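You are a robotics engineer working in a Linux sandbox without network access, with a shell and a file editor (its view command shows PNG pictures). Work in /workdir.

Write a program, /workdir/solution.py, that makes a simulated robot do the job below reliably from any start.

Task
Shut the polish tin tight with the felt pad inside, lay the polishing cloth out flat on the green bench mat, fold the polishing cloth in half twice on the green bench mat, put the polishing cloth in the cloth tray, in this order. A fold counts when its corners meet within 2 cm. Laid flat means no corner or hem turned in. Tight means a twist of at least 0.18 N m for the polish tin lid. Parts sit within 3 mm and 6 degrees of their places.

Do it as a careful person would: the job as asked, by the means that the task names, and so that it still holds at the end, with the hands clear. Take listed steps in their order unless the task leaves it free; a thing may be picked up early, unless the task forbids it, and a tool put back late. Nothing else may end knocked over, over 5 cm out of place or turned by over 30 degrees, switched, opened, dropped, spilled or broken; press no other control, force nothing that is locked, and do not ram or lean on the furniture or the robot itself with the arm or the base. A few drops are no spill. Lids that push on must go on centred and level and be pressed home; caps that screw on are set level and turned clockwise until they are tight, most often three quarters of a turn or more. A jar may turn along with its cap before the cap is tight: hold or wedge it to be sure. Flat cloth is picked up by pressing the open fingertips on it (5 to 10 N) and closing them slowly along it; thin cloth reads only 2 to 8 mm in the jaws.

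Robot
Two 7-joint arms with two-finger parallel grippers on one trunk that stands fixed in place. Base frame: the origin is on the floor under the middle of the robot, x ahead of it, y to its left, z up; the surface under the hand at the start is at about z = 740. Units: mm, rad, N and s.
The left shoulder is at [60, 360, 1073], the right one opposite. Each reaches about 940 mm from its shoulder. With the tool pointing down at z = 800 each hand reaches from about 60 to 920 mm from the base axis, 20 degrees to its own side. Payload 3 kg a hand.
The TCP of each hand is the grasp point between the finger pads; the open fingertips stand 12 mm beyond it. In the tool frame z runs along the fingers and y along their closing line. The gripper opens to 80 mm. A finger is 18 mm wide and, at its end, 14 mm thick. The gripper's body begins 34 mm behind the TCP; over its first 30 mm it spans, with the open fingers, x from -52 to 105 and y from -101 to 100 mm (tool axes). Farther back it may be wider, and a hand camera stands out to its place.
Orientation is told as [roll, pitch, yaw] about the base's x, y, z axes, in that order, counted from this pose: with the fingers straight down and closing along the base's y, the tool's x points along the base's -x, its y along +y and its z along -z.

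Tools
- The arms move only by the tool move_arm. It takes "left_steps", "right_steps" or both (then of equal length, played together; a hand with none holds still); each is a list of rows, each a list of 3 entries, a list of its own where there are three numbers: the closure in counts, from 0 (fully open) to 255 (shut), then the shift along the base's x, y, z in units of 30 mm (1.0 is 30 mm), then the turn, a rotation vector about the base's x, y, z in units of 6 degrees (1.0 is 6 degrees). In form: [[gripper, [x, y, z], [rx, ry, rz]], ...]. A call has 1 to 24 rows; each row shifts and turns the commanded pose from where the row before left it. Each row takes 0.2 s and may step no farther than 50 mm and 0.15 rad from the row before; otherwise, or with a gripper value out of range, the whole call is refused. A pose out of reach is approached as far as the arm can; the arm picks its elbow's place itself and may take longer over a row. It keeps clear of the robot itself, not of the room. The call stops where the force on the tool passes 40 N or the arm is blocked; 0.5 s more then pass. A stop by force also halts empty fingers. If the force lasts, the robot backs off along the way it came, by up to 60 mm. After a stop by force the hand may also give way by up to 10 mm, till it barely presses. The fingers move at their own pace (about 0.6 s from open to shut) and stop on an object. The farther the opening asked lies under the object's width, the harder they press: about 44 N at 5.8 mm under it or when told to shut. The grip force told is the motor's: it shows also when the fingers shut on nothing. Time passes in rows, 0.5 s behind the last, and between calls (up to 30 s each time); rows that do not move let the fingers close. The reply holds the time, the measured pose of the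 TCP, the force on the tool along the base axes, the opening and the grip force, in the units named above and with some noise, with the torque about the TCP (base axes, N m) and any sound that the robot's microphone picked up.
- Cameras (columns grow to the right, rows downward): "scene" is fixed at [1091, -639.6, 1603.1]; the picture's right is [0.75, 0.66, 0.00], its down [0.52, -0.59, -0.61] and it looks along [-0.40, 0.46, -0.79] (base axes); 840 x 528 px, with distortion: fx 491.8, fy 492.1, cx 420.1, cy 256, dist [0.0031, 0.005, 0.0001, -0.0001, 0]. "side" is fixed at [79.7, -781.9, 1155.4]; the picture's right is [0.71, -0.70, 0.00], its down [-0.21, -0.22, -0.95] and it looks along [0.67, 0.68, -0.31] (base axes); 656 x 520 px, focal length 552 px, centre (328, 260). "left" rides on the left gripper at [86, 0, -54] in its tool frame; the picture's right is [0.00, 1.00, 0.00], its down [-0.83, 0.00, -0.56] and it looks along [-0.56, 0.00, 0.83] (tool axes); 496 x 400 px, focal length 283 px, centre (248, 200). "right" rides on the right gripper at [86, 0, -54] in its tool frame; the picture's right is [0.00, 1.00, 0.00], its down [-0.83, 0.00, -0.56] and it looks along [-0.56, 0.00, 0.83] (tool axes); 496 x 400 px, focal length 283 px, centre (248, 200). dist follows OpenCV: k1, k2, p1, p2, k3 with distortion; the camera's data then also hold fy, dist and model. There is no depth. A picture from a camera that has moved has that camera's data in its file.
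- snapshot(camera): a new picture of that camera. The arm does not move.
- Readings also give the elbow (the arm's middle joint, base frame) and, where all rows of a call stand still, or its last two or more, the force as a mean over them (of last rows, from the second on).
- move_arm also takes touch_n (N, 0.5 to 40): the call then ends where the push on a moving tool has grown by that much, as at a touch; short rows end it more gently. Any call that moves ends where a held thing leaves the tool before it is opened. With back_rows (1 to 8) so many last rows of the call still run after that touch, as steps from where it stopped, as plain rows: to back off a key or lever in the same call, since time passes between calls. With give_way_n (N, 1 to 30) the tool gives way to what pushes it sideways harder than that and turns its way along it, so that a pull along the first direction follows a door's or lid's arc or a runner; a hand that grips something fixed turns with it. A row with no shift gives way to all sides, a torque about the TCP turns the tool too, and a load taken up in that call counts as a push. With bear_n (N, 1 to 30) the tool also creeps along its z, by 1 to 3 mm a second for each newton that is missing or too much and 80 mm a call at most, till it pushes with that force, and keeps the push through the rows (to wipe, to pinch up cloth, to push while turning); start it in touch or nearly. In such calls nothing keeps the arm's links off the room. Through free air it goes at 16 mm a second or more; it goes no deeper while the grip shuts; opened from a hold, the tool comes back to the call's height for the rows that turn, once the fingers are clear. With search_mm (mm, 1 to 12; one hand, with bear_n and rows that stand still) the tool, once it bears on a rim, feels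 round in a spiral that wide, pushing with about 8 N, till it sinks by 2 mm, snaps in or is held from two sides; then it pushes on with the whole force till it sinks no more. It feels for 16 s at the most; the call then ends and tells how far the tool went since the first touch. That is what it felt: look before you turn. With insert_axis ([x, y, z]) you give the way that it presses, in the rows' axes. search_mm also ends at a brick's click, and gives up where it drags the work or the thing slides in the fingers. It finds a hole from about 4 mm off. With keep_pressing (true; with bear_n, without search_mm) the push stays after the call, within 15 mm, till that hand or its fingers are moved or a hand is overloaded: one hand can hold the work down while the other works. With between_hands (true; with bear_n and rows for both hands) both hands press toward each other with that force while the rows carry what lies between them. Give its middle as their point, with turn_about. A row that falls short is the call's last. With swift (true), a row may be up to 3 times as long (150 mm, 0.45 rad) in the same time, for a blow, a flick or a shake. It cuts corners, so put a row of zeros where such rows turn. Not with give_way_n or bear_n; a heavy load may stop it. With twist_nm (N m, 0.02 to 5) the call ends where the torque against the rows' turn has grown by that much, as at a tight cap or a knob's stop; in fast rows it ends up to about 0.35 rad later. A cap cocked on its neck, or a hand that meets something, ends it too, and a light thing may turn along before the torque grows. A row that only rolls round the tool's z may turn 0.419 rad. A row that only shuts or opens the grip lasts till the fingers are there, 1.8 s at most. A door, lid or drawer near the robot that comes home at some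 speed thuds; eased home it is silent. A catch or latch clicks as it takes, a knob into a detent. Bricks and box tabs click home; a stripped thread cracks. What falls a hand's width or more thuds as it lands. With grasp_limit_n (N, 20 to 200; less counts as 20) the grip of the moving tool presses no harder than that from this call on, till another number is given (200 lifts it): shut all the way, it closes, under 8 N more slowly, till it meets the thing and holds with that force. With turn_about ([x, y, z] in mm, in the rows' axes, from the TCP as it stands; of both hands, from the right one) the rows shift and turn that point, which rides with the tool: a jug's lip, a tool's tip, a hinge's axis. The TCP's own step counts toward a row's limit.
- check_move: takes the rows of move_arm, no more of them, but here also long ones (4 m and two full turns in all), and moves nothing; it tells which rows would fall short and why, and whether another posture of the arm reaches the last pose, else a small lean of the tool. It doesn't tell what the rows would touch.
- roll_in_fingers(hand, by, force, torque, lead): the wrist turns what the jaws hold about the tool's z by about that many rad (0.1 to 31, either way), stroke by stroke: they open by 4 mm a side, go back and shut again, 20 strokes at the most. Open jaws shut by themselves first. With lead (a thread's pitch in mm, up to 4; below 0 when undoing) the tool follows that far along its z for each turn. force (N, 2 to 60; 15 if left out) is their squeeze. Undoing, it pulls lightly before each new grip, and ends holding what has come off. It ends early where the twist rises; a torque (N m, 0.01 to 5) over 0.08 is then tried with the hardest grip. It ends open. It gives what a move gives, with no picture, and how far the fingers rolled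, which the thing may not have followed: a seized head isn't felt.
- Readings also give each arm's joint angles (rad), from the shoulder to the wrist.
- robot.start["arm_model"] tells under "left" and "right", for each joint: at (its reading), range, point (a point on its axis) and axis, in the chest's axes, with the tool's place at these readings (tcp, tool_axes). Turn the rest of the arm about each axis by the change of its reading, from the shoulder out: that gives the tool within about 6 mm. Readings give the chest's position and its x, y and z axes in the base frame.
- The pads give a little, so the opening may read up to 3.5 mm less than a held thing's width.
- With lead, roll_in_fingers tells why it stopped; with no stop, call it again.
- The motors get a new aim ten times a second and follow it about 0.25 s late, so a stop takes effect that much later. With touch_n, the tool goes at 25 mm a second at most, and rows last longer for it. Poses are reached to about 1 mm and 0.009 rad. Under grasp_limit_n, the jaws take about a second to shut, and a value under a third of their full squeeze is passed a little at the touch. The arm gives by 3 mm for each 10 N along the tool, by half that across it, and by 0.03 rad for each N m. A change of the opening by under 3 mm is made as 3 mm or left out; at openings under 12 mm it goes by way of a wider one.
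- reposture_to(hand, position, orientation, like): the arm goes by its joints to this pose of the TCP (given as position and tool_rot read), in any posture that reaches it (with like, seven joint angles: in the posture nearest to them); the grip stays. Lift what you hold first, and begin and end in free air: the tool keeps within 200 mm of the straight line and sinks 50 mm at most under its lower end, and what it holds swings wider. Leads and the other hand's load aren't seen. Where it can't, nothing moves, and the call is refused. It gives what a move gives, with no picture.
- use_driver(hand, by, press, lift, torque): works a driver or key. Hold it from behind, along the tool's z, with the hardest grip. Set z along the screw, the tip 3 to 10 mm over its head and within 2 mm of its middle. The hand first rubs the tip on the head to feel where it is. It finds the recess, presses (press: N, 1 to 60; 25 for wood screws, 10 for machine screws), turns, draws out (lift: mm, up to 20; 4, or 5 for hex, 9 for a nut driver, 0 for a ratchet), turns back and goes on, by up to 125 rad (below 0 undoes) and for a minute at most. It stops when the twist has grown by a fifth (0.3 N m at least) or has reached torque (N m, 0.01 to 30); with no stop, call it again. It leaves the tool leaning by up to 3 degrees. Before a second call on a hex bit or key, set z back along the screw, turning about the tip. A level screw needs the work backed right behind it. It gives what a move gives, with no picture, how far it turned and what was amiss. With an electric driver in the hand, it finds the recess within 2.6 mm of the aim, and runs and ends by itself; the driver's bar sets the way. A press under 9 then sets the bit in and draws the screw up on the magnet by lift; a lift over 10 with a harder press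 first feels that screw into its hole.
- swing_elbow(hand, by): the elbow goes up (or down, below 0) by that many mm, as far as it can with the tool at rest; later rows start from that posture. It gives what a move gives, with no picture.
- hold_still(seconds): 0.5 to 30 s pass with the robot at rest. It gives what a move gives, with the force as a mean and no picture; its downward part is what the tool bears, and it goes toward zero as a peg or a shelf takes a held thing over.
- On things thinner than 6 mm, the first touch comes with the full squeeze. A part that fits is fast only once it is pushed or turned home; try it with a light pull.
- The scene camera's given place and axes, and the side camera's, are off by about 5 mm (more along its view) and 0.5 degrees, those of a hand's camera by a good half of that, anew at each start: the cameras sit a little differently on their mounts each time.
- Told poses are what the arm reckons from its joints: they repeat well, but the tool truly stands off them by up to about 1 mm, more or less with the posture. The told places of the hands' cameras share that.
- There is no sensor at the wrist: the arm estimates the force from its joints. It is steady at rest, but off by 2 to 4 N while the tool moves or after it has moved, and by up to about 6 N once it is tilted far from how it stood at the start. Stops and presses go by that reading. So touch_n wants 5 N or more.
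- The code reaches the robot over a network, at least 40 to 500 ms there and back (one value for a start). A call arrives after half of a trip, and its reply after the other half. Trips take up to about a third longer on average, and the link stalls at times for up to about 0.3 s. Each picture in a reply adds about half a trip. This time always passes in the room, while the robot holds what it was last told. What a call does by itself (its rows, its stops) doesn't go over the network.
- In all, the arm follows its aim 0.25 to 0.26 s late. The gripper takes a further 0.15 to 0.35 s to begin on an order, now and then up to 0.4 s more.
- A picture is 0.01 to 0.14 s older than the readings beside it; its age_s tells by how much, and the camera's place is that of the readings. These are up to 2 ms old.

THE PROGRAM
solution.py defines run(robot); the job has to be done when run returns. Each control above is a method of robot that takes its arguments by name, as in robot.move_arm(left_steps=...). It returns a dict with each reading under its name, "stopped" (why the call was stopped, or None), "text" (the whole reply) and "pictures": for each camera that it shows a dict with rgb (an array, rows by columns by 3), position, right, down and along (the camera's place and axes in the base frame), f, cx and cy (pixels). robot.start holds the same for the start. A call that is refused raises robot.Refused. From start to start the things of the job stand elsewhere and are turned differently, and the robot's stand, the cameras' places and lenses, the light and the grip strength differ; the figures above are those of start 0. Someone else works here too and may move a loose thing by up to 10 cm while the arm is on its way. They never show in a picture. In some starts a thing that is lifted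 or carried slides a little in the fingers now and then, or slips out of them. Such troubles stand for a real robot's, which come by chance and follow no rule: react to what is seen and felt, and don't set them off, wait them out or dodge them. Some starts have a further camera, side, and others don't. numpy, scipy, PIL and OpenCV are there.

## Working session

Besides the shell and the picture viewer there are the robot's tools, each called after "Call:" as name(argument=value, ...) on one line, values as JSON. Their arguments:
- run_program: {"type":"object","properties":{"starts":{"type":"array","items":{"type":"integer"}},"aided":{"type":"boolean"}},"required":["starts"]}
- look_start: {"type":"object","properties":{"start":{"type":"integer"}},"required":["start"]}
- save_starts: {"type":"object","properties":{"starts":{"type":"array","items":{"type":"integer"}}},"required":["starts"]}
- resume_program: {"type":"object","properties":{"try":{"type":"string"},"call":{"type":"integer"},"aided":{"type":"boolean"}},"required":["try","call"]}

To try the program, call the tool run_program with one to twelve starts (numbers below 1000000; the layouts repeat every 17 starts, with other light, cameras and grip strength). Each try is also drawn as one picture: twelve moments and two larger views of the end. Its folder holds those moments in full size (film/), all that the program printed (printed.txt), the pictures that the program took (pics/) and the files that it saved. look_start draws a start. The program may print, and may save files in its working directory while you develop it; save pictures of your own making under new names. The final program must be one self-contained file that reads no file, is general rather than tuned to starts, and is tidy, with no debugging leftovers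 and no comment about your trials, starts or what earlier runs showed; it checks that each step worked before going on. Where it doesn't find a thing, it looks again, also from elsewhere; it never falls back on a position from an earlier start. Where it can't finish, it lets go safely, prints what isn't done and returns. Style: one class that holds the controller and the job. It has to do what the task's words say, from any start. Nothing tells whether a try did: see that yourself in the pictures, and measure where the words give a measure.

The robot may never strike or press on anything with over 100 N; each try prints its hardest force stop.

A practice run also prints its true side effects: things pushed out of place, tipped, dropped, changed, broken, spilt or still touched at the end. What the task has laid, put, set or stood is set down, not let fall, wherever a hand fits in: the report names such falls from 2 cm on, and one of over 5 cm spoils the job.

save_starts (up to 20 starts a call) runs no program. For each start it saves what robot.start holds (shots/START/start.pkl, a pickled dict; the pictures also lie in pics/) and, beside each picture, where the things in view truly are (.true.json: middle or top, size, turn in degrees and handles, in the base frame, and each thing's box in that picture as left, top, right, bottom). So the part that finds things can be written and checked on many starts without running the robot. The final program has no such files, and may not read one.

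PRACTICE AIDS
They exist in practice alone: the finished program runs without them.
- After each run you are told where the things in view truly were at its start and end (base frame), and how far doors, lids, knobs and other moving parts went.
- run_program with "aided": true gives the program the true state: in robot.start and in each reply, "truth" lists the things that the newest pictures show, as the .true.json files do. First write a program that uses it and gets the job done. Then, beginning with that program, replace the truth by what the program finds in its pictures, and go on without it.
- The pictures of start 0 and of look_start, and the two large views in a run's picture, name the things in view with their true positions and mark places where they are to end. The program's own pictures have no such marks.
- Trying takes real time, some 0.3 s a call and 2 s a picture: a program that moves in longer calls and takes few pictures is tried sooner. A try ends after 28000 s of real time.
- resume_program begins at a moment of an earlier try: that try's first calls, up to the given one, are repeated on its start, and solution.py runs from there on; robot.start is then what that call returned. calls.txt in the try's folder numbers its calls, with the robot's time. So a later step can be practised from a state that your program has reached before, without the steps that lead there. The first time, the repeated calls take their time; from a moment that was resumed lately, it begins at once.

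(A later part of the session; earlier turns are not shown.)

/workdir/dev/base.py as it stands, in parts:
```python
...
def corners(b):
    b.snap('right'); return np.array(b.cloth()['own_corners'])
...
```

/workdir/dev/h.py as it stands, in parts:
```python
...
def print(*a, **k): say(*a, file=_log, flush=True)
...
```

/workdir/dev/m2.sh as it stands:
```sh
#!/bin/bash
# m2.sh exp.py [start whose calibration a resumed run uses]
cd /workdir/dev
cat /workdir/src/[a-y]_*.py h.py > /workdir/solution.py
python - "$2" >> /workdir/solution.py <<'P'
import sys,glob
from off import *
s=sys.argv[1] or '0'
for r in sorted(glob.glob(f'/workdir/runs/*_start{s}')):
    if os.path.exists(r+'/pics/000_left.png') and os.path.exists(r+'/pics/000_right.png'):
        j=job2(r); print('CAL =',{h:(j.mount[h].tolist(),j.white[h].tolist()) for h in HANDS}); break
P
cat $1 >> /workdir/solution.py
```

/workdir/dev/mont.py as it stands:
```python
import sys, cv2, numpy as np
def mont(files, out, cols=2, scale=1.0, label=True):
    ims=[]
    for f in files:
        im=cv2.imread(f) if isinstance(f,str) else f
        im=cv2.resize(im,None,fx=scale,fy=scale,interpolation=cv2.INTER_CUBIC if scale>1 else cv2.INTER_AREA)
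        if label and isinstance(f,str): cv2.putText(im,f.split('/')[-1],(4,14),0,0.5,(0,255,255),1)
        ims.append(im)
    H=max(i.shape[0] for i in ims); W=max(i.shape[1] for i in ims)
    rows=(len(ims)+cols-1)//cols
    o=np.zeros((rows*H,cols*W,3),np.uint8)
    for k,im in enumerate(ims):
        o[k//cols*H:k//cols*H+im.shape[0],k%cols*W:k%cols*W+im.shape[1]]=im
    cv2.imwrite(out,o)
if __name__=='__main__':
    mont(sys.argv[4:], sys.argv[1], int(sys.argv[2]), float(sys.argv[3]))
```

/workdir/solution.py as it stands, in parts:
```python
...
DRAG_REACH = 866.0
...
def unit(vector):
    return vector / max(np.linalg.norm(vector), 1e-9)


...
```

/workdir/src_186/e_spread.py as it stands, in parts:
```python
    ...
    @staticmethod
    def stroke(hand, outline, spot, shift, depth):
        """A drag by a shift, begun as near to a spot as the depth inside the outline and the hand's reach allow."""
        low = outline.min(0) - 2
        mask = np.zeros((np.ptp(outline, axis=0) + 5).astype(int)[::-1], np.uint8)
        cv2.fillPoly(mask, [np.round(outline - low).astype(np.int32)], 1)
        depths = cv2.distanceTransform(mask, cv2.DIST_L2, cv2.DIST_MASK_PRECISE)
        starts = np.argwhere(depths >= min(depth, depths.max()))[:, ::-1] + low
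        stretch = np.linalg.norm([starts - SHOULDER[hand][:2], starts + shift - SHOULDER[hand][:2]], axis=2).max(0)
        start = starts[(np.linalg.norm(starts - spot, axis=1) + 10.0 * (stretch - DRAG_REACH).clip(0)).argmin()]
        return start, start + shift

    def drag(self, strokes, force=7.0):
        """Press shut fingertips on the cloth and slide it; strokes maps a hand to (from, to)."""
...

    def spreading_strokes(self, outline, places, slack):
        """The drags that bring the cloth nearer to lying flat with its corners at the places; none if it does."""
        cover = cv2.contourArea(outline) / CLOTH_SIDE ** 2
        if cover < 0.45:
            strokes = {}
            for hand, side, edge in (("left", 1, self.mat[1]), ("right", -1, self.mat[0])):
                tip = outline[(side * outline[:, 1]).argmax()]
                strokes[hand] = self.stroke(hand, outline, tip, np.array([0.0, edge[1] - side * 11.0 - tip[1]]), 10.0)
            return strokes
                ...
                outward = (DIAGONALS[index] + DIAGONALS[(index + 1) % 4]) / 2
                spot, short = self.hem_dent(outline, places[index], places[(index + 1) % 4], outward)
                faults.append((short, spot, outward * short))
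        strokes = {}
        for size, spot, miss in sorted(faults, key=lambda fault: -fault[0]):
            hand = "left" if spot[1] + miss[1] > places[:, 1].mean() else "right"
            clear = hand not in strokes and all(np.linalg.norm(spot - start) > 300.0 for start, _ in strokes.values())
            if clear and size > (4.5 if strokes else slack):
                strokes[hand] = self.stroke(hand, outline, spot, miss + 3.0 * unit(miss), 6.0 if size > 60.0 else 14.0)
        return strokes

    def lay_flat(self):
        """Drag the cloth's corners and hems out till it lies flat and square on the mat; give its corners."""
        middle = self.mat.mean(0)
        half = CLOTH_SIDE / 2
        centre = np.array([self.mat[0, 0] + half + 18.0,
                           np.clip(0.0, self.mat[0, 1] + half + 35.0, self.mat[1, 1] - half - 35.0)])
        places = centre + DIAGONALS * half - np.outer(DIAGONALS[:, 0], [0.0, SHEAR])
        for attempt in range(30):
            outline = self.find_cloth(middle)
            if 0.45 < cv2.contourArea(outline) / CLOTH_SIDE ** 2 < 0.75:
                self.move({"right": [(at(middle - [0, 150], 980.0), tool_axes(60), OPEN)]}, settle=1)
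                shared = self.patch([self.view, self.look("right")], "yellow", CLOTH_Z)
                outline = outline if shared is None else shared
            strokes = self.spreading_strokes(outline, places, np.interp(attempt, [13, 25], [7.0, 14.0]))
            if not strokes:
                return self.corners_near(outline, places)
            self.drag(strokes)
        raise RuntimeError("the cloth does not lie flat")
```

```bash
cd /workdir; cat src/a_head.py src/f_fold.py src/g_fold2.py src/h_tray.py src/i_job.py
```

```text
"""Shut the polish tin over its pad, then spread, fold twice and put away the polishing cloth.

Lengths are in mm and angles in degrees, in the base frame, unless a name says otherwise.
"""
import collections
import itertools

import cv2
import numpy as np
from scipy.ndimage import gaussian_filter1d, map_coordinates, maximum_filter, minimum_filter1d
from scipy.optimize import least_squares
from scipy.spatial.transform import Rotation

STEPS = ("shut the polish tin over the felt pad", "lay the cloth out flat", "fold the cloth twice",
         "put the cloth in the tray")
HANDS = ("left", "right")
SHOULDER = {"left": np.array([60.0, 360.0, 1073.0]), "right": np.array([60.0, -360.0, 1073.0])}
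TOOL_DOWN = np.diag([-1.0, 1.0, -1.0])
CAMERA_PLACE = np.array([86.0, 0.0, -54.0])
CAMERA_AXES = np.array([[0.0, 1.0, 0.0], [-0.8264, 0.0, -0.563], [-0.563, 0.0, 0.8264]])
OPEN = 80.0
FINGERTIP = 12.0
FINGER_HALF_WIDTH = 9.0
DRAG_REACH = 866.0
STRAIGHT_ELBOW = 0.42
STILL = [0.0, 0.0, 0.0]

Disc = collections.namedtuple("Disc", "name radius top warm clear")
PAD = Disc("felt pad", 20.8, 752.0, False, 0.8)
LID = Disc("lid", 28.9, 752.0, False, 0.65)
TIN = Disc("tin", 23.5, 780.0, True, 0.82)
PAD_IN_TIN = Disc("felt pad", 20.8, 779.0, False, 0.75)
LID_ON_TIN = Disc("lidded tin", 28.5, 783.0, False, 0.65)
HOVER_Z = 822.0
NECK_Z = 788.6
MAT_Z = 744.0
TRAY_RIM_Z = 770.0
CLOTH_Z = 745.5
PROPPED_Z = 763.5
CLOTH_SIDE = 339.0
FOLDED_SIDE = 172.5
TWO_LAYERS = 2.75
CORNER_DEPTH = 8.0
DIAGONALS = np.array([[-1.0, 1.0], [-1.0, -1.0], [1.0, -1.0], [1.0, 1.0]])

# The cloth shears a little on its bias, which the places, the pinches and the sideways slides allow for.
SHEAR = 2.0
FIRST_PINCH_AHEAD = {"left": 0.3, "right": -1.5}
SECOND_PINCH_ASIDE = {"left": -1.0, "right": 0.5}
REPINCH_ASIDE = -3.0
FIRST_SLIDE = 35.0
SECOND_SLIDE = 14.0
# The headings in which the two folds are laid down, and the pull on a crease while it is carried.
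FIRST_HEADING = -18.0
SECOND_HEADING = -98.0
TENSION = 1.0
# Paths as (distance short of the end, height).
LAY_PATH = ((220, 935), (210, 915), (160, 888), (105, 848), (60, 808), (30, 778), (18, 768))
TRAY_PATH = ((160, 815), (125, 790), (100, 772), (0, 766))


def heading(angle):
    """The level unit vector at that angle from the base's x."""
    return np.array([np.cos(np.radians(angle)), np.sin(np.radians(angle))])


def bearing(vector):
    return np.degrees(np.arctan2(vector[1], vector[0]))


def unit(vector):
    return vector / max(np.linalg.norm(vector), 1e-9)


def at(xy, z):
    return np.array([xy[0], xy[1], z], float)


def tool_axes(yaw=0.0, lean=0.0, toward=None):
    """Fingers down and turned by yaw, then leant toward a heading (by default away from the camera)."""
    way = heading(yaw if toward is None else toward)
    tilt = Rotation.from_rotvec(np.radians(lean) * np.array([way[1], -way[0], 0.0]))
    return (tilt * Rotation.from_euler("z", yaw, degrees=True)).as_matrix() @ TOOL_DOWN


def closure(opening):
    return float(np.clip(255.0 * (1.0 - opening / OPEN), 0.0, 255.0))


class PolishJob:
    """The controller and the job."""

    def __init__(self, robot):
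        self.robot = robot
        self.reading = robot.start
        self.opening = {hand: min(self.width(hand), OPEN) for hand in HANDS}
        self.mount = {hand: np.zeros(6) for hand in HANDS}
        self.white = {hand: np.ones(3) for hand in HANDS}
        self.mat = None
        self.tin = None
        self.view = None
        self.neighbours = []
        self.steps_done = 0

    # --------------------------------------------------------------- folding

    def pair(self, middle, z, angle, half, lean=0.0, trail=0.0):
        """Poses of both hands at the ends of a line, fingers closing across it and cameras outside.

        The left wrist leans outward and the right one aside, which keeps the arms apart on a short line.
        """
        left, right = at(middle + half * heading(angle), z), at(middle - half * heading(angle), z)
        axes = tool_axes(angle - 180.0, lean) if lean else self.lean_to_reach("left", left, angle - 180.0)[1]
        return {"left": (left, axes, None),
                "right": (right, tool_axes(angle, trail, angle - 90.0), None)}

    def carry(self, pairs, **options):
        return self.move({hand: [poses[hand] for poses in pairs] for hand in HANDS}, **options)

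    @staticmethod
    def edge_on(outline, spot, way):
        """Where a line through a spot crosses the outline, nearest to that spot."""
        aside = np.abs((outline - spot) @ [-way[1], way[0]])
        along = (outline - spot) @ way
        near = along[(aside < 30.0) & (np.abs(along) < 40.0)]
        return spot + way * np.median(near) if len(near) else spot

    def press_down(self, forces, unloaded):
        """Lower the hands step by step till each bears its force, counted from the reading in free air."""
        for _ in range(6):
            lack = {hand: force + unloaded[hand] - self.load(hand) for hand, force in forces.items()}
            print("  lack", np.array(list(lack.values())), np.array([self.position(hand)[2] for hand in forces]))
            if all(abs(force) < 1.5 for force in lack.values()):
                return
            self.play({hand: [(self.opening[hand], [0, 0, -np.clip(0.6 * force, -3.0, 6.0)], STILL)]
                       + [(self.opening[hand], STILL, STILL)] * 4 for hand, force in lack.items()})

    def pinch(self, grips, opening):
        """Press the open fingertips on the cloth and close them along it; grips maps a hand to (spot, axes, force).

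        A crease that stands on edge and props the fingers up is rolled flat first.
        """
        self.move({hand: [(at(spot, 790.0), axes, opening)] for hand, (spot, axes, _) in grips.items()}, settle=3)
        unloaded = {hand: self.load(hand) for hand in grips}
        self.move({hand: [(at(spot, 761.0), axes, opening)] for hand, (spot, axes, _) in grips.items()}, 10.0, 3)
        forces = {hand: force for hand, (_, _, force) in grips.items()}
        self.press_down(forces, unloaded)
        for hand in grips:
            if self.position(hand)[2] > PROPPED_Z:
                print("  propped", hand)
                self.move({hand: [(self.position(hand) - 7.0 * self.axes(hand)[:, 0] - [0, 0, 6], None, None)]}, 3.0, 3)
                self.press_down(forces, unloaded)
        self.play({hand: [(0.0, STILL, STILL)] for hand in grips}, grasp_limit_n=200)
        self.play({hand: [(0.0, [0, 0, 0.25 * force], STILL)] * 2 + [(0.0, STILL, STILL)] * 4
                   for hand, (_, _, force) in grips.items()})
        print("  pinched", [self.width(hand) for hand in grips])

    def holds_cloth(self, hand):
        return self.opening[hand] == 0.0 and 1.2 < self.width(hand) < 16.0

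    def put_back(self, grips):
        """Lower the hands to where they took the cloth."""
        self.move({hand: [(at(spot, z), axes, None) for z in (max(self.position(hand)[2] - 40.0, 766.0), 766.0)]
                   for hand, (spot, axes, _) in grips.items()}, step=15.0)

    def let_go(self, hands, opening=22.0):
        self.move({hand: [(None, None, opening)] for hand in hands}, settle=1)
        self.rise(hands, 60.0)

    def lift_cloth(self, tries, poses):
        """Pinch the cloth with both hands and lift it through the poses; a hand with no hold goes on to the next try.

        A try is (grips, opening, the least thickness that the left hand has to hold).
        """
        empty = HANDS
        for grips, opening, least in tries:
            self.pinch({hand: grips[hand] for hand in empty}, opening)
            if self.width("left") < least:
                self.move({"left": [(None, None, 30.0)]}, settle=3)
            if all(map(self.holds_cloth, HANDS)):
                if self.carry(poses, step=20.0):
                    return True
                self.put_back(grips)
            empty = [hand for hand in HANDS if not self.holds_cloth(hand)]
            if not empty:
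                break
        return False

    def lay_over(self, crease, direction, half, slide, *leans):
        """Draw the hanging cloth over the mat, so that its layers trail out taut, till its crease is at a place."""
        angle = (direction + 90.0) % 180.0
        way, along = heading(direction), heading(angle)
        poses = [self.pair(crease - back * way + np.interp(back, [18, 105], [0, slide]) * along, z, angle, half, *leans)
                 for back, z in LAY_PATH]
        return self.carry(poses[:1], step=25.0, settle=3) and self.carry(poses[1:], step=18.0)

    def fold_across(self, corners):
        """Lift the flat cloth by the middle of its side hems and lay it down doubled."""
        hems = {"left": corners[[0, 3]], "right": corners[[1, 2]]}
        middle, line = corners.mean(0), hems["left"].mean(0) - hems["right"].mean(0)
        hover = self.pair(middle, 905.0, bearing(line), CLOTH_SIDE / 2 - 10.0)
        self.move({hand: [(*hover[hand][:2], OPEN)] for hand in HANDS}, settle=2)
        spots = {}
        for hand, inward in (("left", -unit(line)), ("right", unit(line))):
            outline = self.patch([self.look(hand)], "yellow", CLOTH_Z)
            if outline is None:
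                return False
            middle = self.corners_near(outline, hems[hand]).mean(0)
            spots[hand] = self.edge_on(outline, middle, inward) + 16.0 * inward + [FIRST_PINCH_AHEAD[hand], 0.0]
        middle, line = (spots["left"] + spots["right"]) / 2, spots["left"] - spots["right"]
        angle, half = bearing(line), np.linalg.norm(line) / 2 + TENSION
        grips = {"left": (spots["left"], tool_axes(angle - 180.0), 8.0),
                 "right": (spots["right"], tool_axes(angle), 8.0)}
        crease = np.array([self.mat[0, 0] + 162.0, self.mat[:, 1].mean()]) + heading(FIRST_HEADING) * CLOTH_SIDE / 4
        poses = [self.pair(middle, z, angle, half) for z in (850.0, 945.0)]
        done = (self.lift_cloth([(grips, 58.0, 0.0)], poses)
                and self.lay_over(crease, FIRST_HEADING, half, FIRST_SLIDE))
        if not done:
            self.put_back(grips)
        self.let_go(HANDS)
        return done

    def peer_at(self, targets, lean=12.0):
        """Close, slanting pictures of the cloth; targets maps a hand to (spot, heading to look along)."""
        paths = {hand: [self.parked(hand)] for hand in HANDS}
        for hand, (spot, way) in targets.items():
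            axes = tool_axes(bearing(way), lean)
            camera = at(spot, CLOTH_Z) - 150.0 * axes @ CAMERA_AXES[2]
            paths[hand] = [(camera - axes @ CAMERA_PLACE, axes, OPEN)]
        self.move(paths, settle=2)
        return {hand: self.look(hand) for hand in targets}

    def layer_edges(self, view, spot, inward, length, widest=25.0, faintest=1.0):
        """How far inward of a spot the cloth begins, and how much farther an upper layer's dark edge lies (or 0).

        Of several edges the innermost counts, if it has at least the faintest share of the darkest one's contrast.
        """
        depths, sides = np.arange(-25.0, widest + 25.0, 0.25), np.arange(-length / 2, length / 2 + 0.1, 1.0)
        spots = spot + depths[None, :, None] * inward + sides[:, None, None] * np.array([-inward[1], inward[0]])
        rgb = np.nan_to_num(self.colours(view, spots, CLOTH_Z))
        begins = (np.cumsum(self.painted(rgb, "yellow"), axis=1) > 4).argmax(1) - 4
        shade = np.log(cv2.GaussianBlur(rgb[..., 0], (0, 0), sigmaX=1.2, sigmaY=1.0) + 5.0)
        valley = np.minimum(np.roll(shade, 6, axis=1), np.roll(shade, -6, axis=1)) - shade
        gaps, slopes = np.meshgrid(np.arange(2.0, widest, 0.25), np.arange(-0.16, 0.161, 0.01))
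        hem = np.polyval(np.polyfit(sides, depths[begins], 1), sides)
        lines = hem + gaps[..., None] + slopes[..., None] * sides
        darkness = map_coordinates(valley, np.broadcast_arrays(np.arange(len(sides)), (lines - depths[0]) * 4), order=1)
        darkness = darkness.clip(-0.1, 0.1).mean(2)
        return hem.mean(), gaps[darkness >= max(faintest * darkness.max(), 0.02)].max(initial=0.0)

    def folded_corners(self, way):
        """The outline of the folded cloth and its corners: near left, near right, far right, far left."""
        outline = self.find_cloth(self.mat.mean(0))
        diagonals = DIAGONALS @ [way, [-way[1], way[0]]]
        return outline, outline[(outline @ diagonals.T).argmax(0)].astype(float)

    @staticmethod
    def is_rectangle(outline, length, width):
        sides = sorted(cv2.minAreaRect(outline)[1])
        print("  rect", np.array(sides), round(cv2.contourArea(outline) / (length * width), 2))
        return (-20.0 < sides[1] - length < 45.0 and -20.0 < sides[0] - width < 45.0
                and 0.88 < cv2.contourArea(outline) / (length * width) < 1.25)

    def corner_offsets(self, view, tip, end, way, inward):
        """How far an upper corner lies inward of the lower one, and how far short of it (below 0 if it juts out)."""
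        begins, aside = self.layer_edges(view, tip + 28.0 * way, inward, 26.0)
        excess = max(2.0 * (end - tip) @ way - CLOTH_SIDE, 0.0)
        short = self.layer_edges(view, tip + 28.0 * inward, way, 26.0, max(45.0, excess + 15.0))[1]
        if begins < -7.0 and not short:
            begins, aside = self.layer_edges(view, tip + 48.0 * way, inward, 26.0)
            notch = 20.0 + self.layer_edges(view, tip + 20.0 * way + (begins + aside / 3) * inward, way, 2.0)[0]
            excess = max(excess, notch * (aside > 6.0))
        return aside, short or -excess

    def match_corners(self):
        """Slide the upper layer of the once folded cloth till the corners meet; give its outline and tips, or None."""
        for attempt in range(7):
            outline, tips = self.folded_corners(heading(FIRST_HEADING))
            if not self.is_rectangle(outline, CLOTH_SIDE, CLOTH_SIDE / 2):
                break
            side = unit(tips[3] - tips[2])
            way = np.array([side[1], -side[0]])
            ends = {"left": (tips[0], tips[3], -side), "right": (tips[1], tips[2], side)}
            views = self.peer_at({hand: (tip, way + inward) for hand, (tip, _, inward) in ends.items()})
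            aside, short = np.zeros(2), {}
            for hand, (tip, end, inward) in ends.items():
                gap, short[hand] = self.corner_offsets(views[hand], tip, end, way, inward)
                aside += inward * gap
            print("  match", "aside", aside @ side, "short", short)
            fits = {hand: -12.0 < gap < 3.5 + attempt / 2 for hand, gap in short.items()}
            if np.linalg.norm(aside) < 3.5 + attempt / 2 and all(fits.values()):
                return outline, tips
            strokes = {}
            for hand, (tip, end, inward) in ends.items():
                shift = -0.85 * aside - way * (short[hand] + 2.0) * (not fits[hand])
                shift = shift + 3.0 * unit(shift)
                start = (end - 70.0 * way if shift @ way > 0 else tip + (max(short[hand], 0.0) + 22.0) * way)
                start = start + inward * (22.0 + max(aside @ inward, 0.0))
                if shift.any():
                    strokes[hand] = (start, start + shift)
            self.drag(strokes)
        return None

    def fold_along(self, outline, tips):
        """Lift the doubled cloth by the middle of its hems and of its crease and lay it down in four layers.

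        The hems are first staggered at their middle, so that the left fingers press on both of them.
        """
        hem, back = tips[:2].mean(0), tips[2:].mean(0)
        way = unit(back - hem)
        side = np.array([-way[1], way[0]])
        stations = [np.mean([self.edge_on(outline, spot + sign * CLOTH_SIDE / 2 * side, side) for sign in (-1, 1)], 0)
                    for spot in (hem + 40.0 * way, back - 40.0 * way)]
        print("  MID edge-tips", (stations[0] - hem) @ side, (stations[1] - back) @ side)
        hem = hem + side * ((stations[0] - hem) @ side + SECOND_PINCH_ASIDE["left"])
        back = back + side * ((stations[1] - back) @ side + SECOND_PINCH_ASIDE["right"])
        back = self.edge_on(outline, back, way) - 12.0 * way
        way = unit(back - hem)
        for _ in range(3):
            view = self.peer_at({"left": (hem, way)})["left"]
            edges = np.array([self.layer_edges(view, hem + aside * side, way, 30.0) for aside in (-26.0, 26.0)])
            lower, upper = edges[:, 0].max(), edges.sum(1).min()
            print("  edges", edges.ravel())
            if upper - lower > 10.5:
                break
            start = hem + way * (upper + 16.0)
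            self.drag({"left": (start, start + way * (15.0 - upper + lower))})
        hem = hem + way * max(lower + 7.3, upper - 4.7)
        middle, half, angle = (hem + back) / 2, np.linalg.norm(back - hem) / 2, bearing(way) + 180.0
        hover = self.pair(middle, 830.0, angle, half, 24.0)
        self.move({hand: [hover[hand]] for hand in HANDS})
        grips = {"left": (hem, hover["left"][1], 10.0), "right": (back, tool_axes(angle), 14.0)}
        again = dict(grips, right=(back + REPINCH_ASIDE * side, *grips["right"][1:]))
        tries = [(grips, 49.0, TWO_LAYERS), (again, 38.0, 0.0), (again, 46.0, 0.0), (again, 55.0, 0.0)]
        poses = [self.pair(middle, z, angle, half + TENSION, 24.0, trail) for z, trail in ((810.0, 0.0), (945.0, 15.0))]
        done = (self.lift_cloth(tries, poses)
                and self.lay_over(self.mat[0] + [130.0, 60.0], SECOND_HEADING, half + TENSION, SECOND_SLIDE, 24, 18))
        if done:
            self.smooth_off(heading(SECOND_HEADING))
        else:
            self.put_back(grips)
            self.let_go(HANDS)
        return done

    def smooth_off(self, way):
        """Let go at a crease, and slide the fingers behind it toward it, which takes up the upper layers' excess."""
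        upright = (self.position("right") - at(3.7 * way, 0.0), tool_axes(bearing(way) - 90.0), None)
        self.move({"left": [(None, None, None)], "right": [upright]}, settle=3)
        unloaded = {hand: self.load(hand) for hand in HANDS}
        self.play({hand: [(opening, at(4.2 * way, 0.0), STILL) for opening in (13.0, 22.0, 30.0)]
                   + [(30.0, STILL, STILL)] * 3 for hand in HANDS})
        self.move({hand: [(at(self.position(hand)[:2] - 3.0 * way, 764.0), None, None)] for hand in HANDS}, settle=3)
        self.press_down(dict.fromkeys(HANDS, 5.0), unloaded)
        self.move({hand: [(self.position(hand) + at(stroke * way, 0.0), None, None)]
                   for hand, stroke in (("left", 5.5), ("right", 7.0))}, step=3.5, settle=2)
        self.rise(HANDS, 60.0)
        self.move({"left": [self.parked("left")]})

    def even_up(self):
        """Slide the top of the twice folded cloth along its open side till its corner lies on the bottom one.

        A top that falls short shows as a gap inside the outline, and one that juts out makes the open side longer.
        """
        for attempt in range(4):
            outline, tips = self.folded_corners(heading(SECOND_HEADING + 90.0))
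            inward = unit(tips[1] + tips[2] - tips[0] - tips[3])
            way = np.array([-inward[1], inward[0]])
            length = np.ptp(outline[outline @ inward < (outline @ inward).min() + 35.0] @ way)
            view = self.peer_at({"left": (tips[0], way + inward)})["left"]
            gap = self.layer_edges(view, tips[0] + 38.0 * inward, way, 26.0, 45.0, 0.3)[1]
            print("  even", "length", length, "gap", gap)
            if gap > 12.0 + attempt:
                depth, shift = gap + 18.0 if attempt else length - 22.0, -(gap - 2.0) * way
            elif length - gap / 2 > FOLDED_SIDE + 5.0 + 1.5 * attempt:
                depth, shift = 115.0, (length - FOLDED_SIDE) * (way + 0.4 * inward)
            else:
                return
            start = tips[0] + 28.0 * inward + depth * way
            self.drag({"left": (start, start + shift)})

    # ------------------------------------------------------- putting the cloth away

    def take_corner(self, spot, way):
        """Squeeze the folded cloth's closed corner from both sides, the fingertips skimming the mat."""
        axes = tool_axes(bearing(way))
        self.move({"left": [self.parked("left")], "right": [(at(spot, 830.0), axes, 58.0)]})
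        self.move({"right": [(at(spot, 790.0), axes, 58.0)]}, settle=3)
        unloaded = {"right": self.load("right")}
        self.move({"right": [(at(spot, 761.0), axes, 58.0)]}, step=10.0, settle=3)
        self.press_down({"right": 6.0}, unloaded)
        self.play({"right": [(58.0, [0, 0, 1.8], STILL)] + [(58.0, STILL, STILL)] * 2 + [(0.0, STILL, STILL)]})
        self.play({"right": [(0.0, STILL, STILL)] + [(0.0, [0, 0, 2.0], STILL)] * 2 + [(0.0, STILL, STILL)] * 3})
        print("  raked", self.width("right"), self.position("right"))
        return self.holds_cloth("right")

    def draw_into_tray(self, outline, tray, depth):
        """Draw the folded cloth by its closed corner over the tray's rim and let it go inside."""
        angle = (cv2.minAreaRect(outline)[2] + 55.0) % 90.0 - 55.0
        way, across = heading(angle - 45.0), heading(angle + 45.0)
        reach = (outline @ way).max()
        flanks = outline[np.abs(outline @ way - reach + 18.0) < 1.5] @ across
        print("  tray", tray.ravel(), "angle", angle)
        if self.take_corner((reach - depth) * way + (flanks.min() + flanks.max()) / 2 * across, way):
            start, goal = self.position("right"), tray.mean(0) + [62.0, -84.0]
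            path = [(start + at(5.0 * way, 30.0), None, None), (at(start[:2] + 35.0 * way, 805.0), None, None)]
            path *= bool(start[1] > tray[1, 1])
            path += [(at(goal - back * heading(-60.0), z), tool_axes(-43.0), None) for back, z in TRAY_PATH
                     if back == 0.0 or (goal - back * heading(-60.0))[1] < start[1]]
            self.move({"right": path}, step=12.0)
        self.let_go(["right"], 20.0)

    def centre_in_tray(self, outline, tray):
        """Press two spread fingertips on the cloth, and slide and turn it till it lies square in the tray."""
        centre, _, angle = cv2.minAreaRect(outline)
        turn = -((angle + 45.0) % 90.0 - 45.0)
        axes, shift = tool_axes(-turn / 2), tray.mean(0) - centre
        print("  centre", shift, turn)
        self.move({"right": [(at(centre, z), axes, 60.0) for z in (830.0, 772.0)]}, step=30.0)
        count = int(min(max(np.linalg.norm(shift) / 4.0, abs(turn) / 2.5), 15.0)) + 1
        glide = (60.0, at(shift / count, 0.0), [0.0, 0.0, np.radians(turn / count)])
        self.play({"right": [(60.0, STILL, STILL)] * 8 + [glide] * count}, bear_n=7.0, insert_axis=[0, 0, -1])
        self.rise(["right"], 60.0)

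    def put_away(self):
        """Bring the folded cloth into the tray; False if it came out of its folds on the mat."""
        spot = self.mat[0] + [CLOTH_SIDE / 2, CLOTH_SIDE / 2]
        beside = np.array([self.mat[:, 0].mean(), self.mat[0, 1] - 150.0])
        for attempt in range(7):
            rim = self.find("cloth tray", "blue", TRAY_RIM_Z, beside, 50.0)
            tray = np.array([rim.min(0), rim.max(0)], float)
            outline = self.find("cloth", "yellow", CLOTH_Z + 3.0, spot, 60.0)
            folded = self.is_rectangle(outline, CLOTH_SIDE / 2, CLOTH_SIDE / 2)
            margin = min((outline - tray[0]).min(), (tray[1] - outline).min())
            print("  margin", margin)
            if margin > 10.0 - attempt and folded:
                return True
            if margin > 10.0:
                raise RuntimeError("the cloth has come out of its folds in the tray")
            if margin > -45.0:
                self.centre_in_tray(outline, tray)
                spot = tray.mean(0)
            elif folded or outline[:, 1].min() < tray[1, 1]:
                self.draw_into_tray(outline, tray, CORNER_DEPTH + 4.0 * min(attempt, 2))
                spot = self.position("right")[:2] + [-60.0, CLOTH_SIDE / 4]
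            else:
                return False
        raise RuntimeError("the cloth does not lie inside the tray")

    # --------------------------------------------------------------- the job

    def prepare(self):
        """Calibrate the hand cameras and find the mat."""
        for hand in HANDS:
            picture = self.robot.start["pictures"][hand]
            for _ in range(3):
                if self.calibrate(hand, picture):
                    break
                self.rise([hand], -40.0, settle=2)
                picture = self.robot.snapshot(camera=hand)["pictures"][hand]
        outline = self.find("bench mat", "green", MAT_Z, np.array([750.0, 0.0]), 25.0)
        self.mat = np.array([outline.min(0), outline.max(0)], float)

    def fold_and_put_away(self):
        """Do the cloth's steps; whenever a fold goes wrong, lay the cloth flat and begin again."""
        for _ in range(5):
            self.steps_done = 1
            corners = self.lay_flat()
            self.steps_done = 2
            doubled = self.fold_across(corners) and self.match_corners()
            if doubled and self.fold_along(*doubled):
                self.even_up()
                self.steps_done = 3
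                if self.put_away():
                    self.steps_done = 4
                    return
        self.steps_done = 2
        raise RuntimeError("the folds do not come out even")

    def withdraw(self):
        """Set down whatever is still held, and park both hands."""
        for hand in HANDS:
            if self.opening[hand] == 0.0 and self.width(hand) > 1.2:
                self.move({hand: [(at(self.position(hand), 758.0), None, None)]}, step=5.0, touch_n=8.0)
                self.move({hand: [(None, None, min(self.width(hand) + 20.0, OPEN))]}, settle=3)
            if self.position(hand)[2] < HOVER_Z:
                self.rise([hand], 70.0)
        self.move({hand: [self.parked(hand)] for hand in HANDS})

    def run(self):
        try:
            self.prepare()
            self.shut_tin()
            self.fold_and_put_away()
        except (RuntimeError, ValueError, self.robot.Refused) as problem:
            print(f"Stopped: {problem}. Not done: {'; '.join(STEPS[self.steps_done:])}.")
        self.withdraw()
```

```bash
cd /workdir; python dev/dm.py 3 0.8 "runs/187_start1085/d0[3467][27]_spread.png" 2>&1 | tail -2; cat dev/final.sh; ls runs/187_start1085/film | head -20; grep -n "def lean_to_reach" -A22 src/b_motion.py
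```

```text
    H=max(i.shape[0] for i in ims); W=max(i.shape[1] for i in ims)
ValueError: max() iterable argument is empty
#!/bin/bash
cd /workdir
cat src/[a-y]_*.py | grep -v -E '^\s*print\("  ' > solution.py
printf '\n\ndef run(robot):\n    PolishJob(robot).run()\n' >> solution.py
python -m py_compile solution.py; python dev/names.py; awk 'length>120{print "long",FILENAME,FNR}' solution.py; wc -l solution.py
00_0s.png
01_17s.png
02_39s.png
03_66s.png
04_86s.png
05_106s.png
06_127s.png
07_152s.png
08_180s.png
09_225s.png
10_268s.png
11_298s.png
76:    def lean_to_reach(self, hand, position, yaw=None, most=45):
77-        """The least lean away from the shoulder that reaches a place, and the tool's axes with it."""
78-        outward = bearing(position - SHOULDER[hand])
79-        for lean in range(most + 1):
80-            axes = tool_axes(outward if yaw is None else yaw, lean, outward)
81-            if self.within_reach(hand, position, axes):
82-                break
83-        return lean, axes
84-
```

```bash
cd /workdir; cat dev/dm.py; python - <<'E'
import cv2,numpy as np
ims=[cv2.imread(f'runs/187_start1085/d{n:03d}_spread.png') for n in (27,37,62,157)]
print([i.shape for i in ims])
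cv2.imwrite('v/m.png',np.vstack([np.hstack(ims[:2]),np.hstack(ims[2:])]))
E
ls runs/187_start1085/pics | tail -5
```

```text
import sys,glob
from mont import mont
# dm.py cols scale glob...
F=[f for g in sys.argv[3:] for f in sorted(glob.glob('/workdir/runs/'+g))]
mont(F,'/workdir/v/m.png',int(sys.argv[1]),float(sys.argv[2]),label=False)
[(450, 480, 3), (450, 480, 3), (450, 480, 3), (450, 480, 3)]
179_right.png
184_right.json
184_right.png
190_right.json
190_right.png
```

View /workdir/v/m.png

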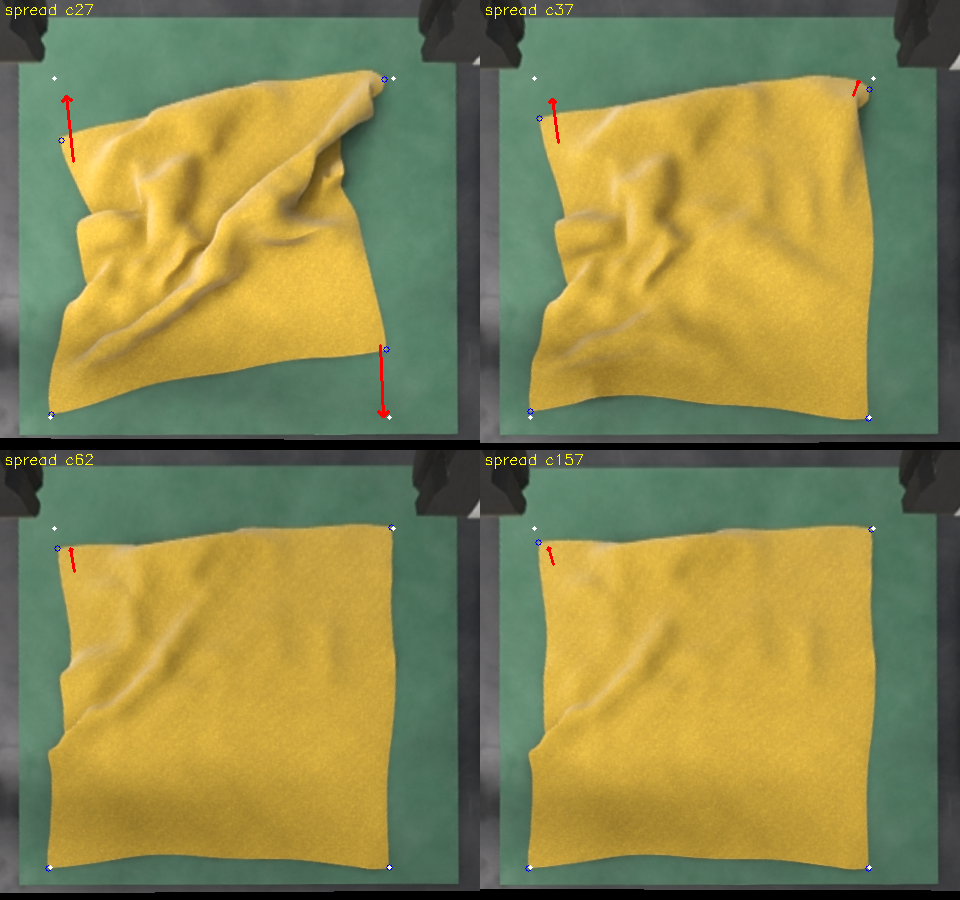

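```bash
cd /workdir; sed -n 55,80p runs/187_start1085/calls.txt | cut -c1-330; cat dev/e105.py | head -120; cat var.sh dev/var.sh 2>/dev/null
```

```text
55 109.8 s move_arm
56 112.8 s move_arm
57 112.8 s snapshot
58 116.2 s move_arm
59 118.8 s move_arm
60 119.8 s move_arm
61 122.2 s move_arm
62 122.2 s snapshot
63 124.8 s move_arm
64 127.2 s move_arm
65 128.2 s move_arm
66 130.5 s move_arm
67 130.5 s snapshot
68 133.1 s move_arm
69 135.5 s move_arm
70 136.3 s move_arm
71 138.6 s move_arm
72 138.6 s snapshot
73 141.2 s move_arm
74 143.8 s move_arm
75 144.8 s move_arm
76 147.1 s move_arm
77 147.1 s snapshot
78 149.7 s move_arm
79 152.1 s move_arm
80 153.0 s move_arm
class Ev(Dev):
    def folded_corners(s,way):
        o,t=PolishJob.folded_corners(s,way); P=cloth(s,'folded')
        if P is not None and np.linalg.norm(P[0]-P[1])<100:
            gaps2(P); im,low=top(s,s.va,low=(565,-255),high=(835,15))
            for p, k in zip(P, ((255,0,0),(0,0,255),(255,0,255),(255,255,0))): cv2.circle(im, px(p,low), 2, k, 1)
            dump(s,im,'even')
        elif P is not None: gaps(P,way)
        return o,t
    def layer_edges(s,view,spot,inward,length,widest=25.0,f=1.0):
        r=super().layer_edges(view,spot,inward,length,widest,f)
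        if f<1:
            g=np.dstack(np.meshgrid(np.arange(-45,45,1/3),np.arange(60,-30,-1/3)))
            im=np.nan_to_num(s.colours(view,spot+g[...,:1]*np.array([inward[1],-inward[0]])+g[...,1:]*inward,CLOTH_Z)).clip(0,255).astype(np.uint8)[...,::-1].copy()
            cv2.line(im,(96,int((60-r[0]-r[1])*3)),(110,int((60-r[0]-r[1])*3)),(0,0,255),1)
            cv2.putText(im,f'c{s.robot.n} {r[1]}',(4,14),0,0.5,(255,0,0),1); cv2.imwrite(f'd{s.robot.n:03d}_evpeer.png',im)
        return r
class D(Ev):
    def pinch(s,grips,*a):
        P=np.array(s.robot.truth['polishing cloth']['own_corners']); ok=PolishJob.pinch(s,grips,*a)
        s.look('left'); Q=np.array(s.robot.truth['polishing cloth']['own_corners']); print('PULL',np.linalg.norm((P-Q)[:,:2],axis=1)); return ok
    def take_corner(s,*a):
        ok=super().take_corner(*a); s.look('right'); stage(s,'squeezed'); return ok
    def let_go(s,hands,*a):
        if len(hands)==1: s.look('right'); stage(s,'arrived')
        super().let_go(hands,*a)
    def draw_into_tray(s,o,t,w):
        stage(s,'before'); super().draw_into_tray(o,t,w); fin(s,t.mean(0)); stage(s,'released')
    def centre_in_tray(s,o,t):
        super().centre_in_tray(o,t); fin(s,t.mean(0))
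    def shut_tin(s):
        if TIN_TOO: super().shut_tin()
def stage(s,name):
    P=np.array(s.robot.truth['polishing cloth']['own_corners'])[:,:2]
    print('   stage',name,P[0]-P[3],P[1]-P[2],P[3]-P[2])

class E(D):
    def lay_flat(s):
        s.rounds=getattr(s,'rounds',0)+1
        if s.rounds>ROUNDS: raise RuntimeError('one round only')
        return super().lay_flat()
TIN_TOO=0;ROUNDS=1
TINS=np.array([[645,238],[726,248],[696,284],[674,251],[687,235],[633,241],[674,214],[658,248],[634,258],[665,236],[677,254],[643,227]])
def run(robot):
    j=E(Spy(robot)); t=j.robot.truth['polish tin']; t=np.array(t['centre'][:2])
    i=int(np.linalg.norm(TINS-t,axis=1).argmin()); v={}
    for k,options in enumerate(VARS): v.update(options[(i//int(np.prod([len(o) for o in VARS[:k]])))%len(options)])
    globals().update(v); print('WIPE1',','.join(f'{k[:4]}{x}' for k,x in v.items()).replace(' ','')); j.run()
#!/bin/bash
# var.sh exp start 'A=1;B=2'
cd /workdir/dev; ./m2.sh $1 $2; echo "$3" >> /workdir/solution.py; echo "print('VAR $3')" >> /workdir/solution.py
```

```bash
cd /workdir; cat src/b_motion.py; for r in runs/18[5-7]_start*; do echo $r $(ls $r | grep -c spread); done
```

```text
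    # ------------------------------------------------------------------ arms

    def position(self, hand):
        return np.array(self.reading[hand + "_position"], float)

    def axes(self, hand):
        return Rotation.from_euler("xyz", self.reading[hand + "_tool_rot"]).as_matrix() @ TOOL_DOWN

    def yaw(self, hand):
        """The hand's turn about the vertical, counted within the wrist's range."""
        low = -235.0 if hand == "left" else -125.0
        return (bearing(-self.axes(hand)[:, 0]) - low) % 360.0 + low

    def width(self, hand):
        return self.reading[hand + "_grip_width"]

    def load(self, hand):
        """The upward force on a hand, as a mean where the last move ended at rest."""
        return self.reading.get(hand + "_mean force", self.reading[hand + "_force"])[2]

    def play(self, rows, **options):
        """Play rows of (opening, shift, rotation vector in rad) for each hand; tell whether all were played."""
        for first in range(0, len(next(iter(rows.values()))), 24):
            steps = {}
            for hand, own in rows.items():
                own = own[first:first + 24]
                self.opening[hand] = own[-1][0]
                steps[hand + "_steps"] = [
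                    [closure(opening), (np.array(shift) / 30.0).tolist(), (np.degrees(turn) / 6.0).tolist()]
                    for opening, shift, turn in own]
            self.reading = self.robot.move_arm(**steps, **options)
            if self.reading["stopped"] or "out of reach" in self.reading["text"]:
                return False
        return True

    def free_elbow(self, hand):
        """Bend back an elbow that went through straight at full reach, which keeps its hand from coming home."""
        joints = np.array(self.reading[hand + "_joint angles"])
        if joints[3] < STRAIGHT_ELBOW and self.position(hand)[2] > 780.0:
            place = self.position(hand) + at(-40.0 * unit((self.position(hand) - SHOULDER[hand])[:2]), 40.0)
            self.reading = self.robot.reposture_to(
                hand=hand, position=place.tolist(), orientation=list(self.reading[hand + "_tool_rot"]),
                like=(joints + [0, -0.5, 0, 1.0, 0, -0.5, 0]).tolist())

    def move(self, paths, step=48.0, settle=0, **options):
        """Go straight through each hand's list of (position, axes, opening); None keeps a value."""
        for hand in paths:
            self.free_elbow(hand)
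        now = {hand: (self.position(hand), self.axes(hand), self.opening[hand]) for hand in paths}
        rows = {hand: [] for hand in paths}
        for goals in zip(*paths.values()):
            legs = {}
            for hand, goal in zip(paths, goals):
                goal = tuple(old if new is None else new for old, new in zip(now[hand], goal))
                turn = Rotation.from_matrix(goal[1] @ now[hand][1].T).as_rotvec()
                legs[hand] = (goal[2], goal[0] - now[hand][0], turn)
                now[hand] = goal
            count = max(int(max(np.linalg.norm(shift) / step, np.linalg.norm(turn) / 0.14)) + 1
                        for _, shift, turn in legs.values())
            for hand, (opening, shift, turn) in legs.items():
                rows[hand] += [(opening, shift / count, turn / count)] * count
        for hand in rows:
            rows[hand] += [(now[hand][2], STILL, STILL)] * settle
        return self.play(rows, **options)

    def rise(self, hands, height, **options):
        return self.move({hand: [(self.position(hand) + [0, 0, height], None, None)] for hand in hands}, **options)

    @staticmethod
    def within_reach(hand, position, axes):
        """Whether the wrist, 207 mm behind the TCP and 88 mm off its axis, lies within the arm's length."""
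        wrist = position - 207.0 * axes[:, 2] - SHOULDER[hand]
        along = wrist @ axes[:, 2]
        return np.hypot(along, np.linalg.norm(wrist - along * axes[:, 2]) - 88.0) <= 702.0

    def lean_to_reach(self, hand, position, yaw=None, most=45):
        """The least lean away from the shoulder that reaches a place, and the tool's axes with it."""
        outward = bearing(position - SHOULDER[hand])
        for lean in range(most + 1):
            axes = tool_axes(outward if yaw is None else yaw, lean, outward)
            if self.within_reach(hand, position, axes):
                break
        return lean, axes

runs/185_start1068 11
runs/185_start1069 14
runs/185_start1070 8
runs/185_start1071 8
runs/185_start1072 10
runs/185_start1073 27
runs/185_start1074 7
runs/185_start1075 14
runs/185_start1076 9
runs/185_start1077 16
runs/185_start1078 19
runs/185_start1079 9
runs/186_start178 0
runs/186_start179 0
runs/186_start180 0
runs/186_start181 0
runs/186_start182 0
runs/186_start183 0
runs/186_start184 0
runs/186_start185 0
runs/186_start186 0
runs/186_start187 0
runs/186_start188 0
runs/186_start189 0
runs/187_start1085 30
runs/187_start1086 7
runs/187_start1087 9
runs/187_start1088 17
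runs/187_start1089 10
runs/187_start1090 9
runs/187_start1091 11
runs/187_start1092 11
runs/187_start1093 12
runs/187_start1094 11
runs/187_start1095 10
runs/187_start1096 11
```

```bash
cd /workdir; cat dev/sum2.sh; bash dev/sum2.sh 187 2>&1 | cut -c1-220 | head -90
```

```text
cd /workdir/runs; for r in $1_*; do echo == $r $(grep WIPE1 $r/log.txt) $(grep pinched $r/log.txt | tail -n +2 | sed 's/pinched//') $(grep -c ' match ' $r/log.txt) $(grep -E 'propped|raked' $r/log.txt | awk '{print $1,$2}'); grep -E "FOLD2|  even|Stopped" $r/log.txt | sed -E 's/,z[0-9]+//g; s/([0-9]\.[0-9])[0-9]+/\1/g; s/ +FOLD2//' | tr '\n' '|' | cut -c1-420; echo; done; grep -l Traceback $1_*/printed.txt; cd ../dev; python dm.py 8 0.75 "$1_*/d*_even.png"; date
== 187_start1085 WIPE1 TWO_2.75 0
Stopped: the cloth does not lie flat. Not done: lay the cloth out flat; fold the cloth twice; put the cloth in the tray.|

== 187_start1086 WIPE1 TWO_20.0 [6.3, 9.0] [3.6] 2 raked 2.7
 A(-15,5) B(2,-11) C(13,-0) D(0,6) max 28.5|  even length 188.5 gap 0.0| A(-3,11) B(-5,-14) C(7,-2) D(0,6) max 25.9|  even length 173.3 gap 6.5| A(-1,3) B(-11,-4) C(9,-3) D(2,3) max 28.4| A(-6,7) B(-7,-9) C(12,-2) D(1,4)

== 187_start1087 WIPE1 TWO_2.75 [5.4, 9.9] 2 raked 2.9
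 A(-12,2) B(4,-4) C(12,0) D(-5,2) max 23.5|  even length 188.1 gap 0.0| A(-0,6) B(-3,-7) C(8,-2) D(-5,3) max 14.2|  even length 177.6 gap 8.5| A(-0,2) B(-8,-1) C(9,-2) D(-1,2) max 24.3| A(-3,4) B(-5,-5) C(11,-1) D(-3,2) 

== 187_start1088 WIPE1 TWO_2.75 [3.8, 2.2] 2 raked 2.2
 A(-1,3) B(-4,-7) C(5,2) D(0,2) max 12.8|  even length 173.6 gap 7.7| A(-3,2) B(-6,-1) C(7,-1) D(1,0) max 13.2| A(-3,2) B(-5,-3) C(7,1) D(1,0) max 13.2|

== 187_start1089 WIPE1 TWO_20.0 [4.3, 7.6] [4.0] 2 raked 3.3
 A(-8,4) B(1,-7) C(8,0) D(-1,2) max 17.5|  even length 181.0 gap 0.0| A(-3,7) B(-2,-8) C(6,-1) D(-2,2) max 15.8|  even length 173.4 gap 0.0| A(-4,4) B(-6,-3) C(9,-2) D(-0,1) max 15.1| A(-5,2) B(-5,-4) C(10,1) D(-0,1) max

== 187_start1090 WIPE1 TWO_2.75 [4.7, 3.2] 2 raked 2.5
 A(-9,1) B(2,-2) C(8,0) D(-1,1) max 16.6|  even length 183.8 gap 0.0| A(-1,5) B(-2,-3) C(4,-1) D(-2,-0) max 8.8|  even length 174.3 gap 6.7| A(-4,1) B(-2,-1) C(6,0) D(-1,0) max 11.0|

== 187_start1091 WIPE1 TWO_2.75 [4.5, 7.2] 2 raked 2.7
 A(-7,3) B(-3,-9) C(7,1) D(3,5) max 15.6|  even length 175.5 gap 0.0| A(-4,-6) B(-7,-7) C(7,6) D(5,7) max 19.4|

== 187_start1092 WIPE1 TWO_20.0 [4.4, 9.5] [4.8] 2 raked 2.0
 A(-15,-1) B(3,-1) C(13,0) D(-1,1) max 28.2|  even length 188.8 gap 0.0| A(-4,7) B(-2,-5) C(9,-3) D(-3,1) max 15.8|  even length 174.3 gap 0.0| A(-5,6) B(-4,-3) C(10,-6) D(-1,3) max 24.3| A(-9,5) B(-1,-4) C(12,-2) D(-2,2

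== 187_start1093 WIPE1 TWO_2.75 [4.5, 9.1] 2 raked 3.1
 A(-4,3) B(-3,-8) C(2,1) D(5,3) max 13.8|  even length 176.2 gap 0.0| A(-1,1) B(-8,-3) C(2,1) D(7,2) max 15.4| A(-2,0) B(-6,-5) C(1,1) D(6,3) max 14.5|

== 187_start1094 WIPE1 TWO_2.75 [4.7, 7.4] 2 raked 2.5
 A(-9,3) B(-1,-4) C(7,-1) D(4,2) max 17.0|  even length 183.1 gap 0.0| A(-6,6) B(-7,-7) C(4,-3) D(9,4) max 19.3|  even length 174.2 gap 4.7| A(-5,1) B(-8,-1) C(5,-2) D(9,2) max 17.1| A(-5,-1) B(-8,-3) C(6,-0) D(8,4) max 

== 187_start1095 WIPE1 TWO_20.0 [4.6, 7.7] [3.1] 2 raked 2.4
 A(-10,4) B(0,-9) C(10,1) D(-0,4) max 21.1|  even length 184.2 gap 0.0| A(-2,8) B(-4,-11) C(6,-1) D(-1,4) max 19.1|  even length 173.4 gap 4.0| A(-5,5) B(-4,-7) C(9,-0) D(0,3) max 15.3|

== 187_start1096 WIPE1 TWO_2.75 [4.4, 7.5] 2 raked 2.0
 A(-11,3) B(1,-5) C(6,-3) D(3,5) max 18.3|  even length 184.9 gap 0.0| A(-2,6) B(-4,-7) C(4,-3) D(2,4) max 14.2|  even length 173.6 gap 5.2| A(-4,2) B(-7,-1) C(7,-2) D(4,1) max 13.4| A(-4,1) B(-6,-3) C(6,-1) D(4,3) max 1

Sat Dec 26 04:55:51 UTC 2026
```

```bash
cd /workdir; cp -r src src_187; python - <<'E'
p='src/e_spread.py'; s=open(p).read()
def rep(a,b):
    global s
    assert s.count(a)==1,a
    s=s.replace(a,b)
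rep('def stroke(hand, outline, spot, shift, depth):','def stroke(hand, outline, spot, shift, depth, reach=DRAG_REACH):')
rep('(stretch - DRAG_REACH).clip(0)','(stretch - reach).clip(0)')
rep('def spreading_strokes(self, outline, places, slack):','def spreading_strokes(self, outline, places, slack, reach):')
rep('''                strokes[hand] = self.stroke(hand, outline, spot, miss + 3.0 * unit(miss), 6.0 if size > 60.0 else 14.0)
''','''                depth = 6.0 if size > 60.0 else 14.0
                strokes[hand] = self.stroke(hand, outline, spot, miss + 3.0 * unit(miss), depth, reach)
''')
rep('''        """Drag the cloth's corners and hems out till it lies flat and square on the mat; give its corners."""
''','''        """Drag the cloth's corners and hems out till it lies flat and square on the mat; give its corners.

        Late drags press harder, and every other one of them keeps the arm farther from its full stretch.
        """
''')
rep('''            strokes = self.spreading_strokes(outline, places, np.interp(attempt, [13, 25], [7.0, 14.0]))
''','''            slack = np.interp(attempt, [13, 25, 29], [7.0, 14.0, 20.0])
            reach = DRAG_REACH - 25.0 * (attempt > 10 and attempt % 2)
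            strokes = self.spreading_strokes(outline, places, slack, reach)
''')
rep('''            self.drag(strokes)
        raise''','''            self.drag(strokes, float(np.interp(attempt, [10, 15], [7.0, 11.0])))
        raise''')
open(p,'w').write(s)
E
bash dev/final.sh; grep -n "spreading_strokes\|\.stroke(" solution.py; grep -n "print(" solution.py
```

```text
undefined set() set()
unused ['__init__']
1033 solution.py
591:    def spreading_strokes(self, outline, places, slack, reach):
598:                strokes[hand] = self.stroke(hand, outline, tip, np.array([0.0, edge[1] - side * 11.0 - tip[1]]), 10.0)
624:                strokes[hand] = self.stroke(hand, outline, spot, miss + 3.0 * unit(miss), depth, reach)
645:            strokes = self.spreading_strokes(outline, places, slack, reach)
1028:            print(f"Stopped: {problem}. Not done: {'; '.join(STEPS[self.steps_done:])}.")
```

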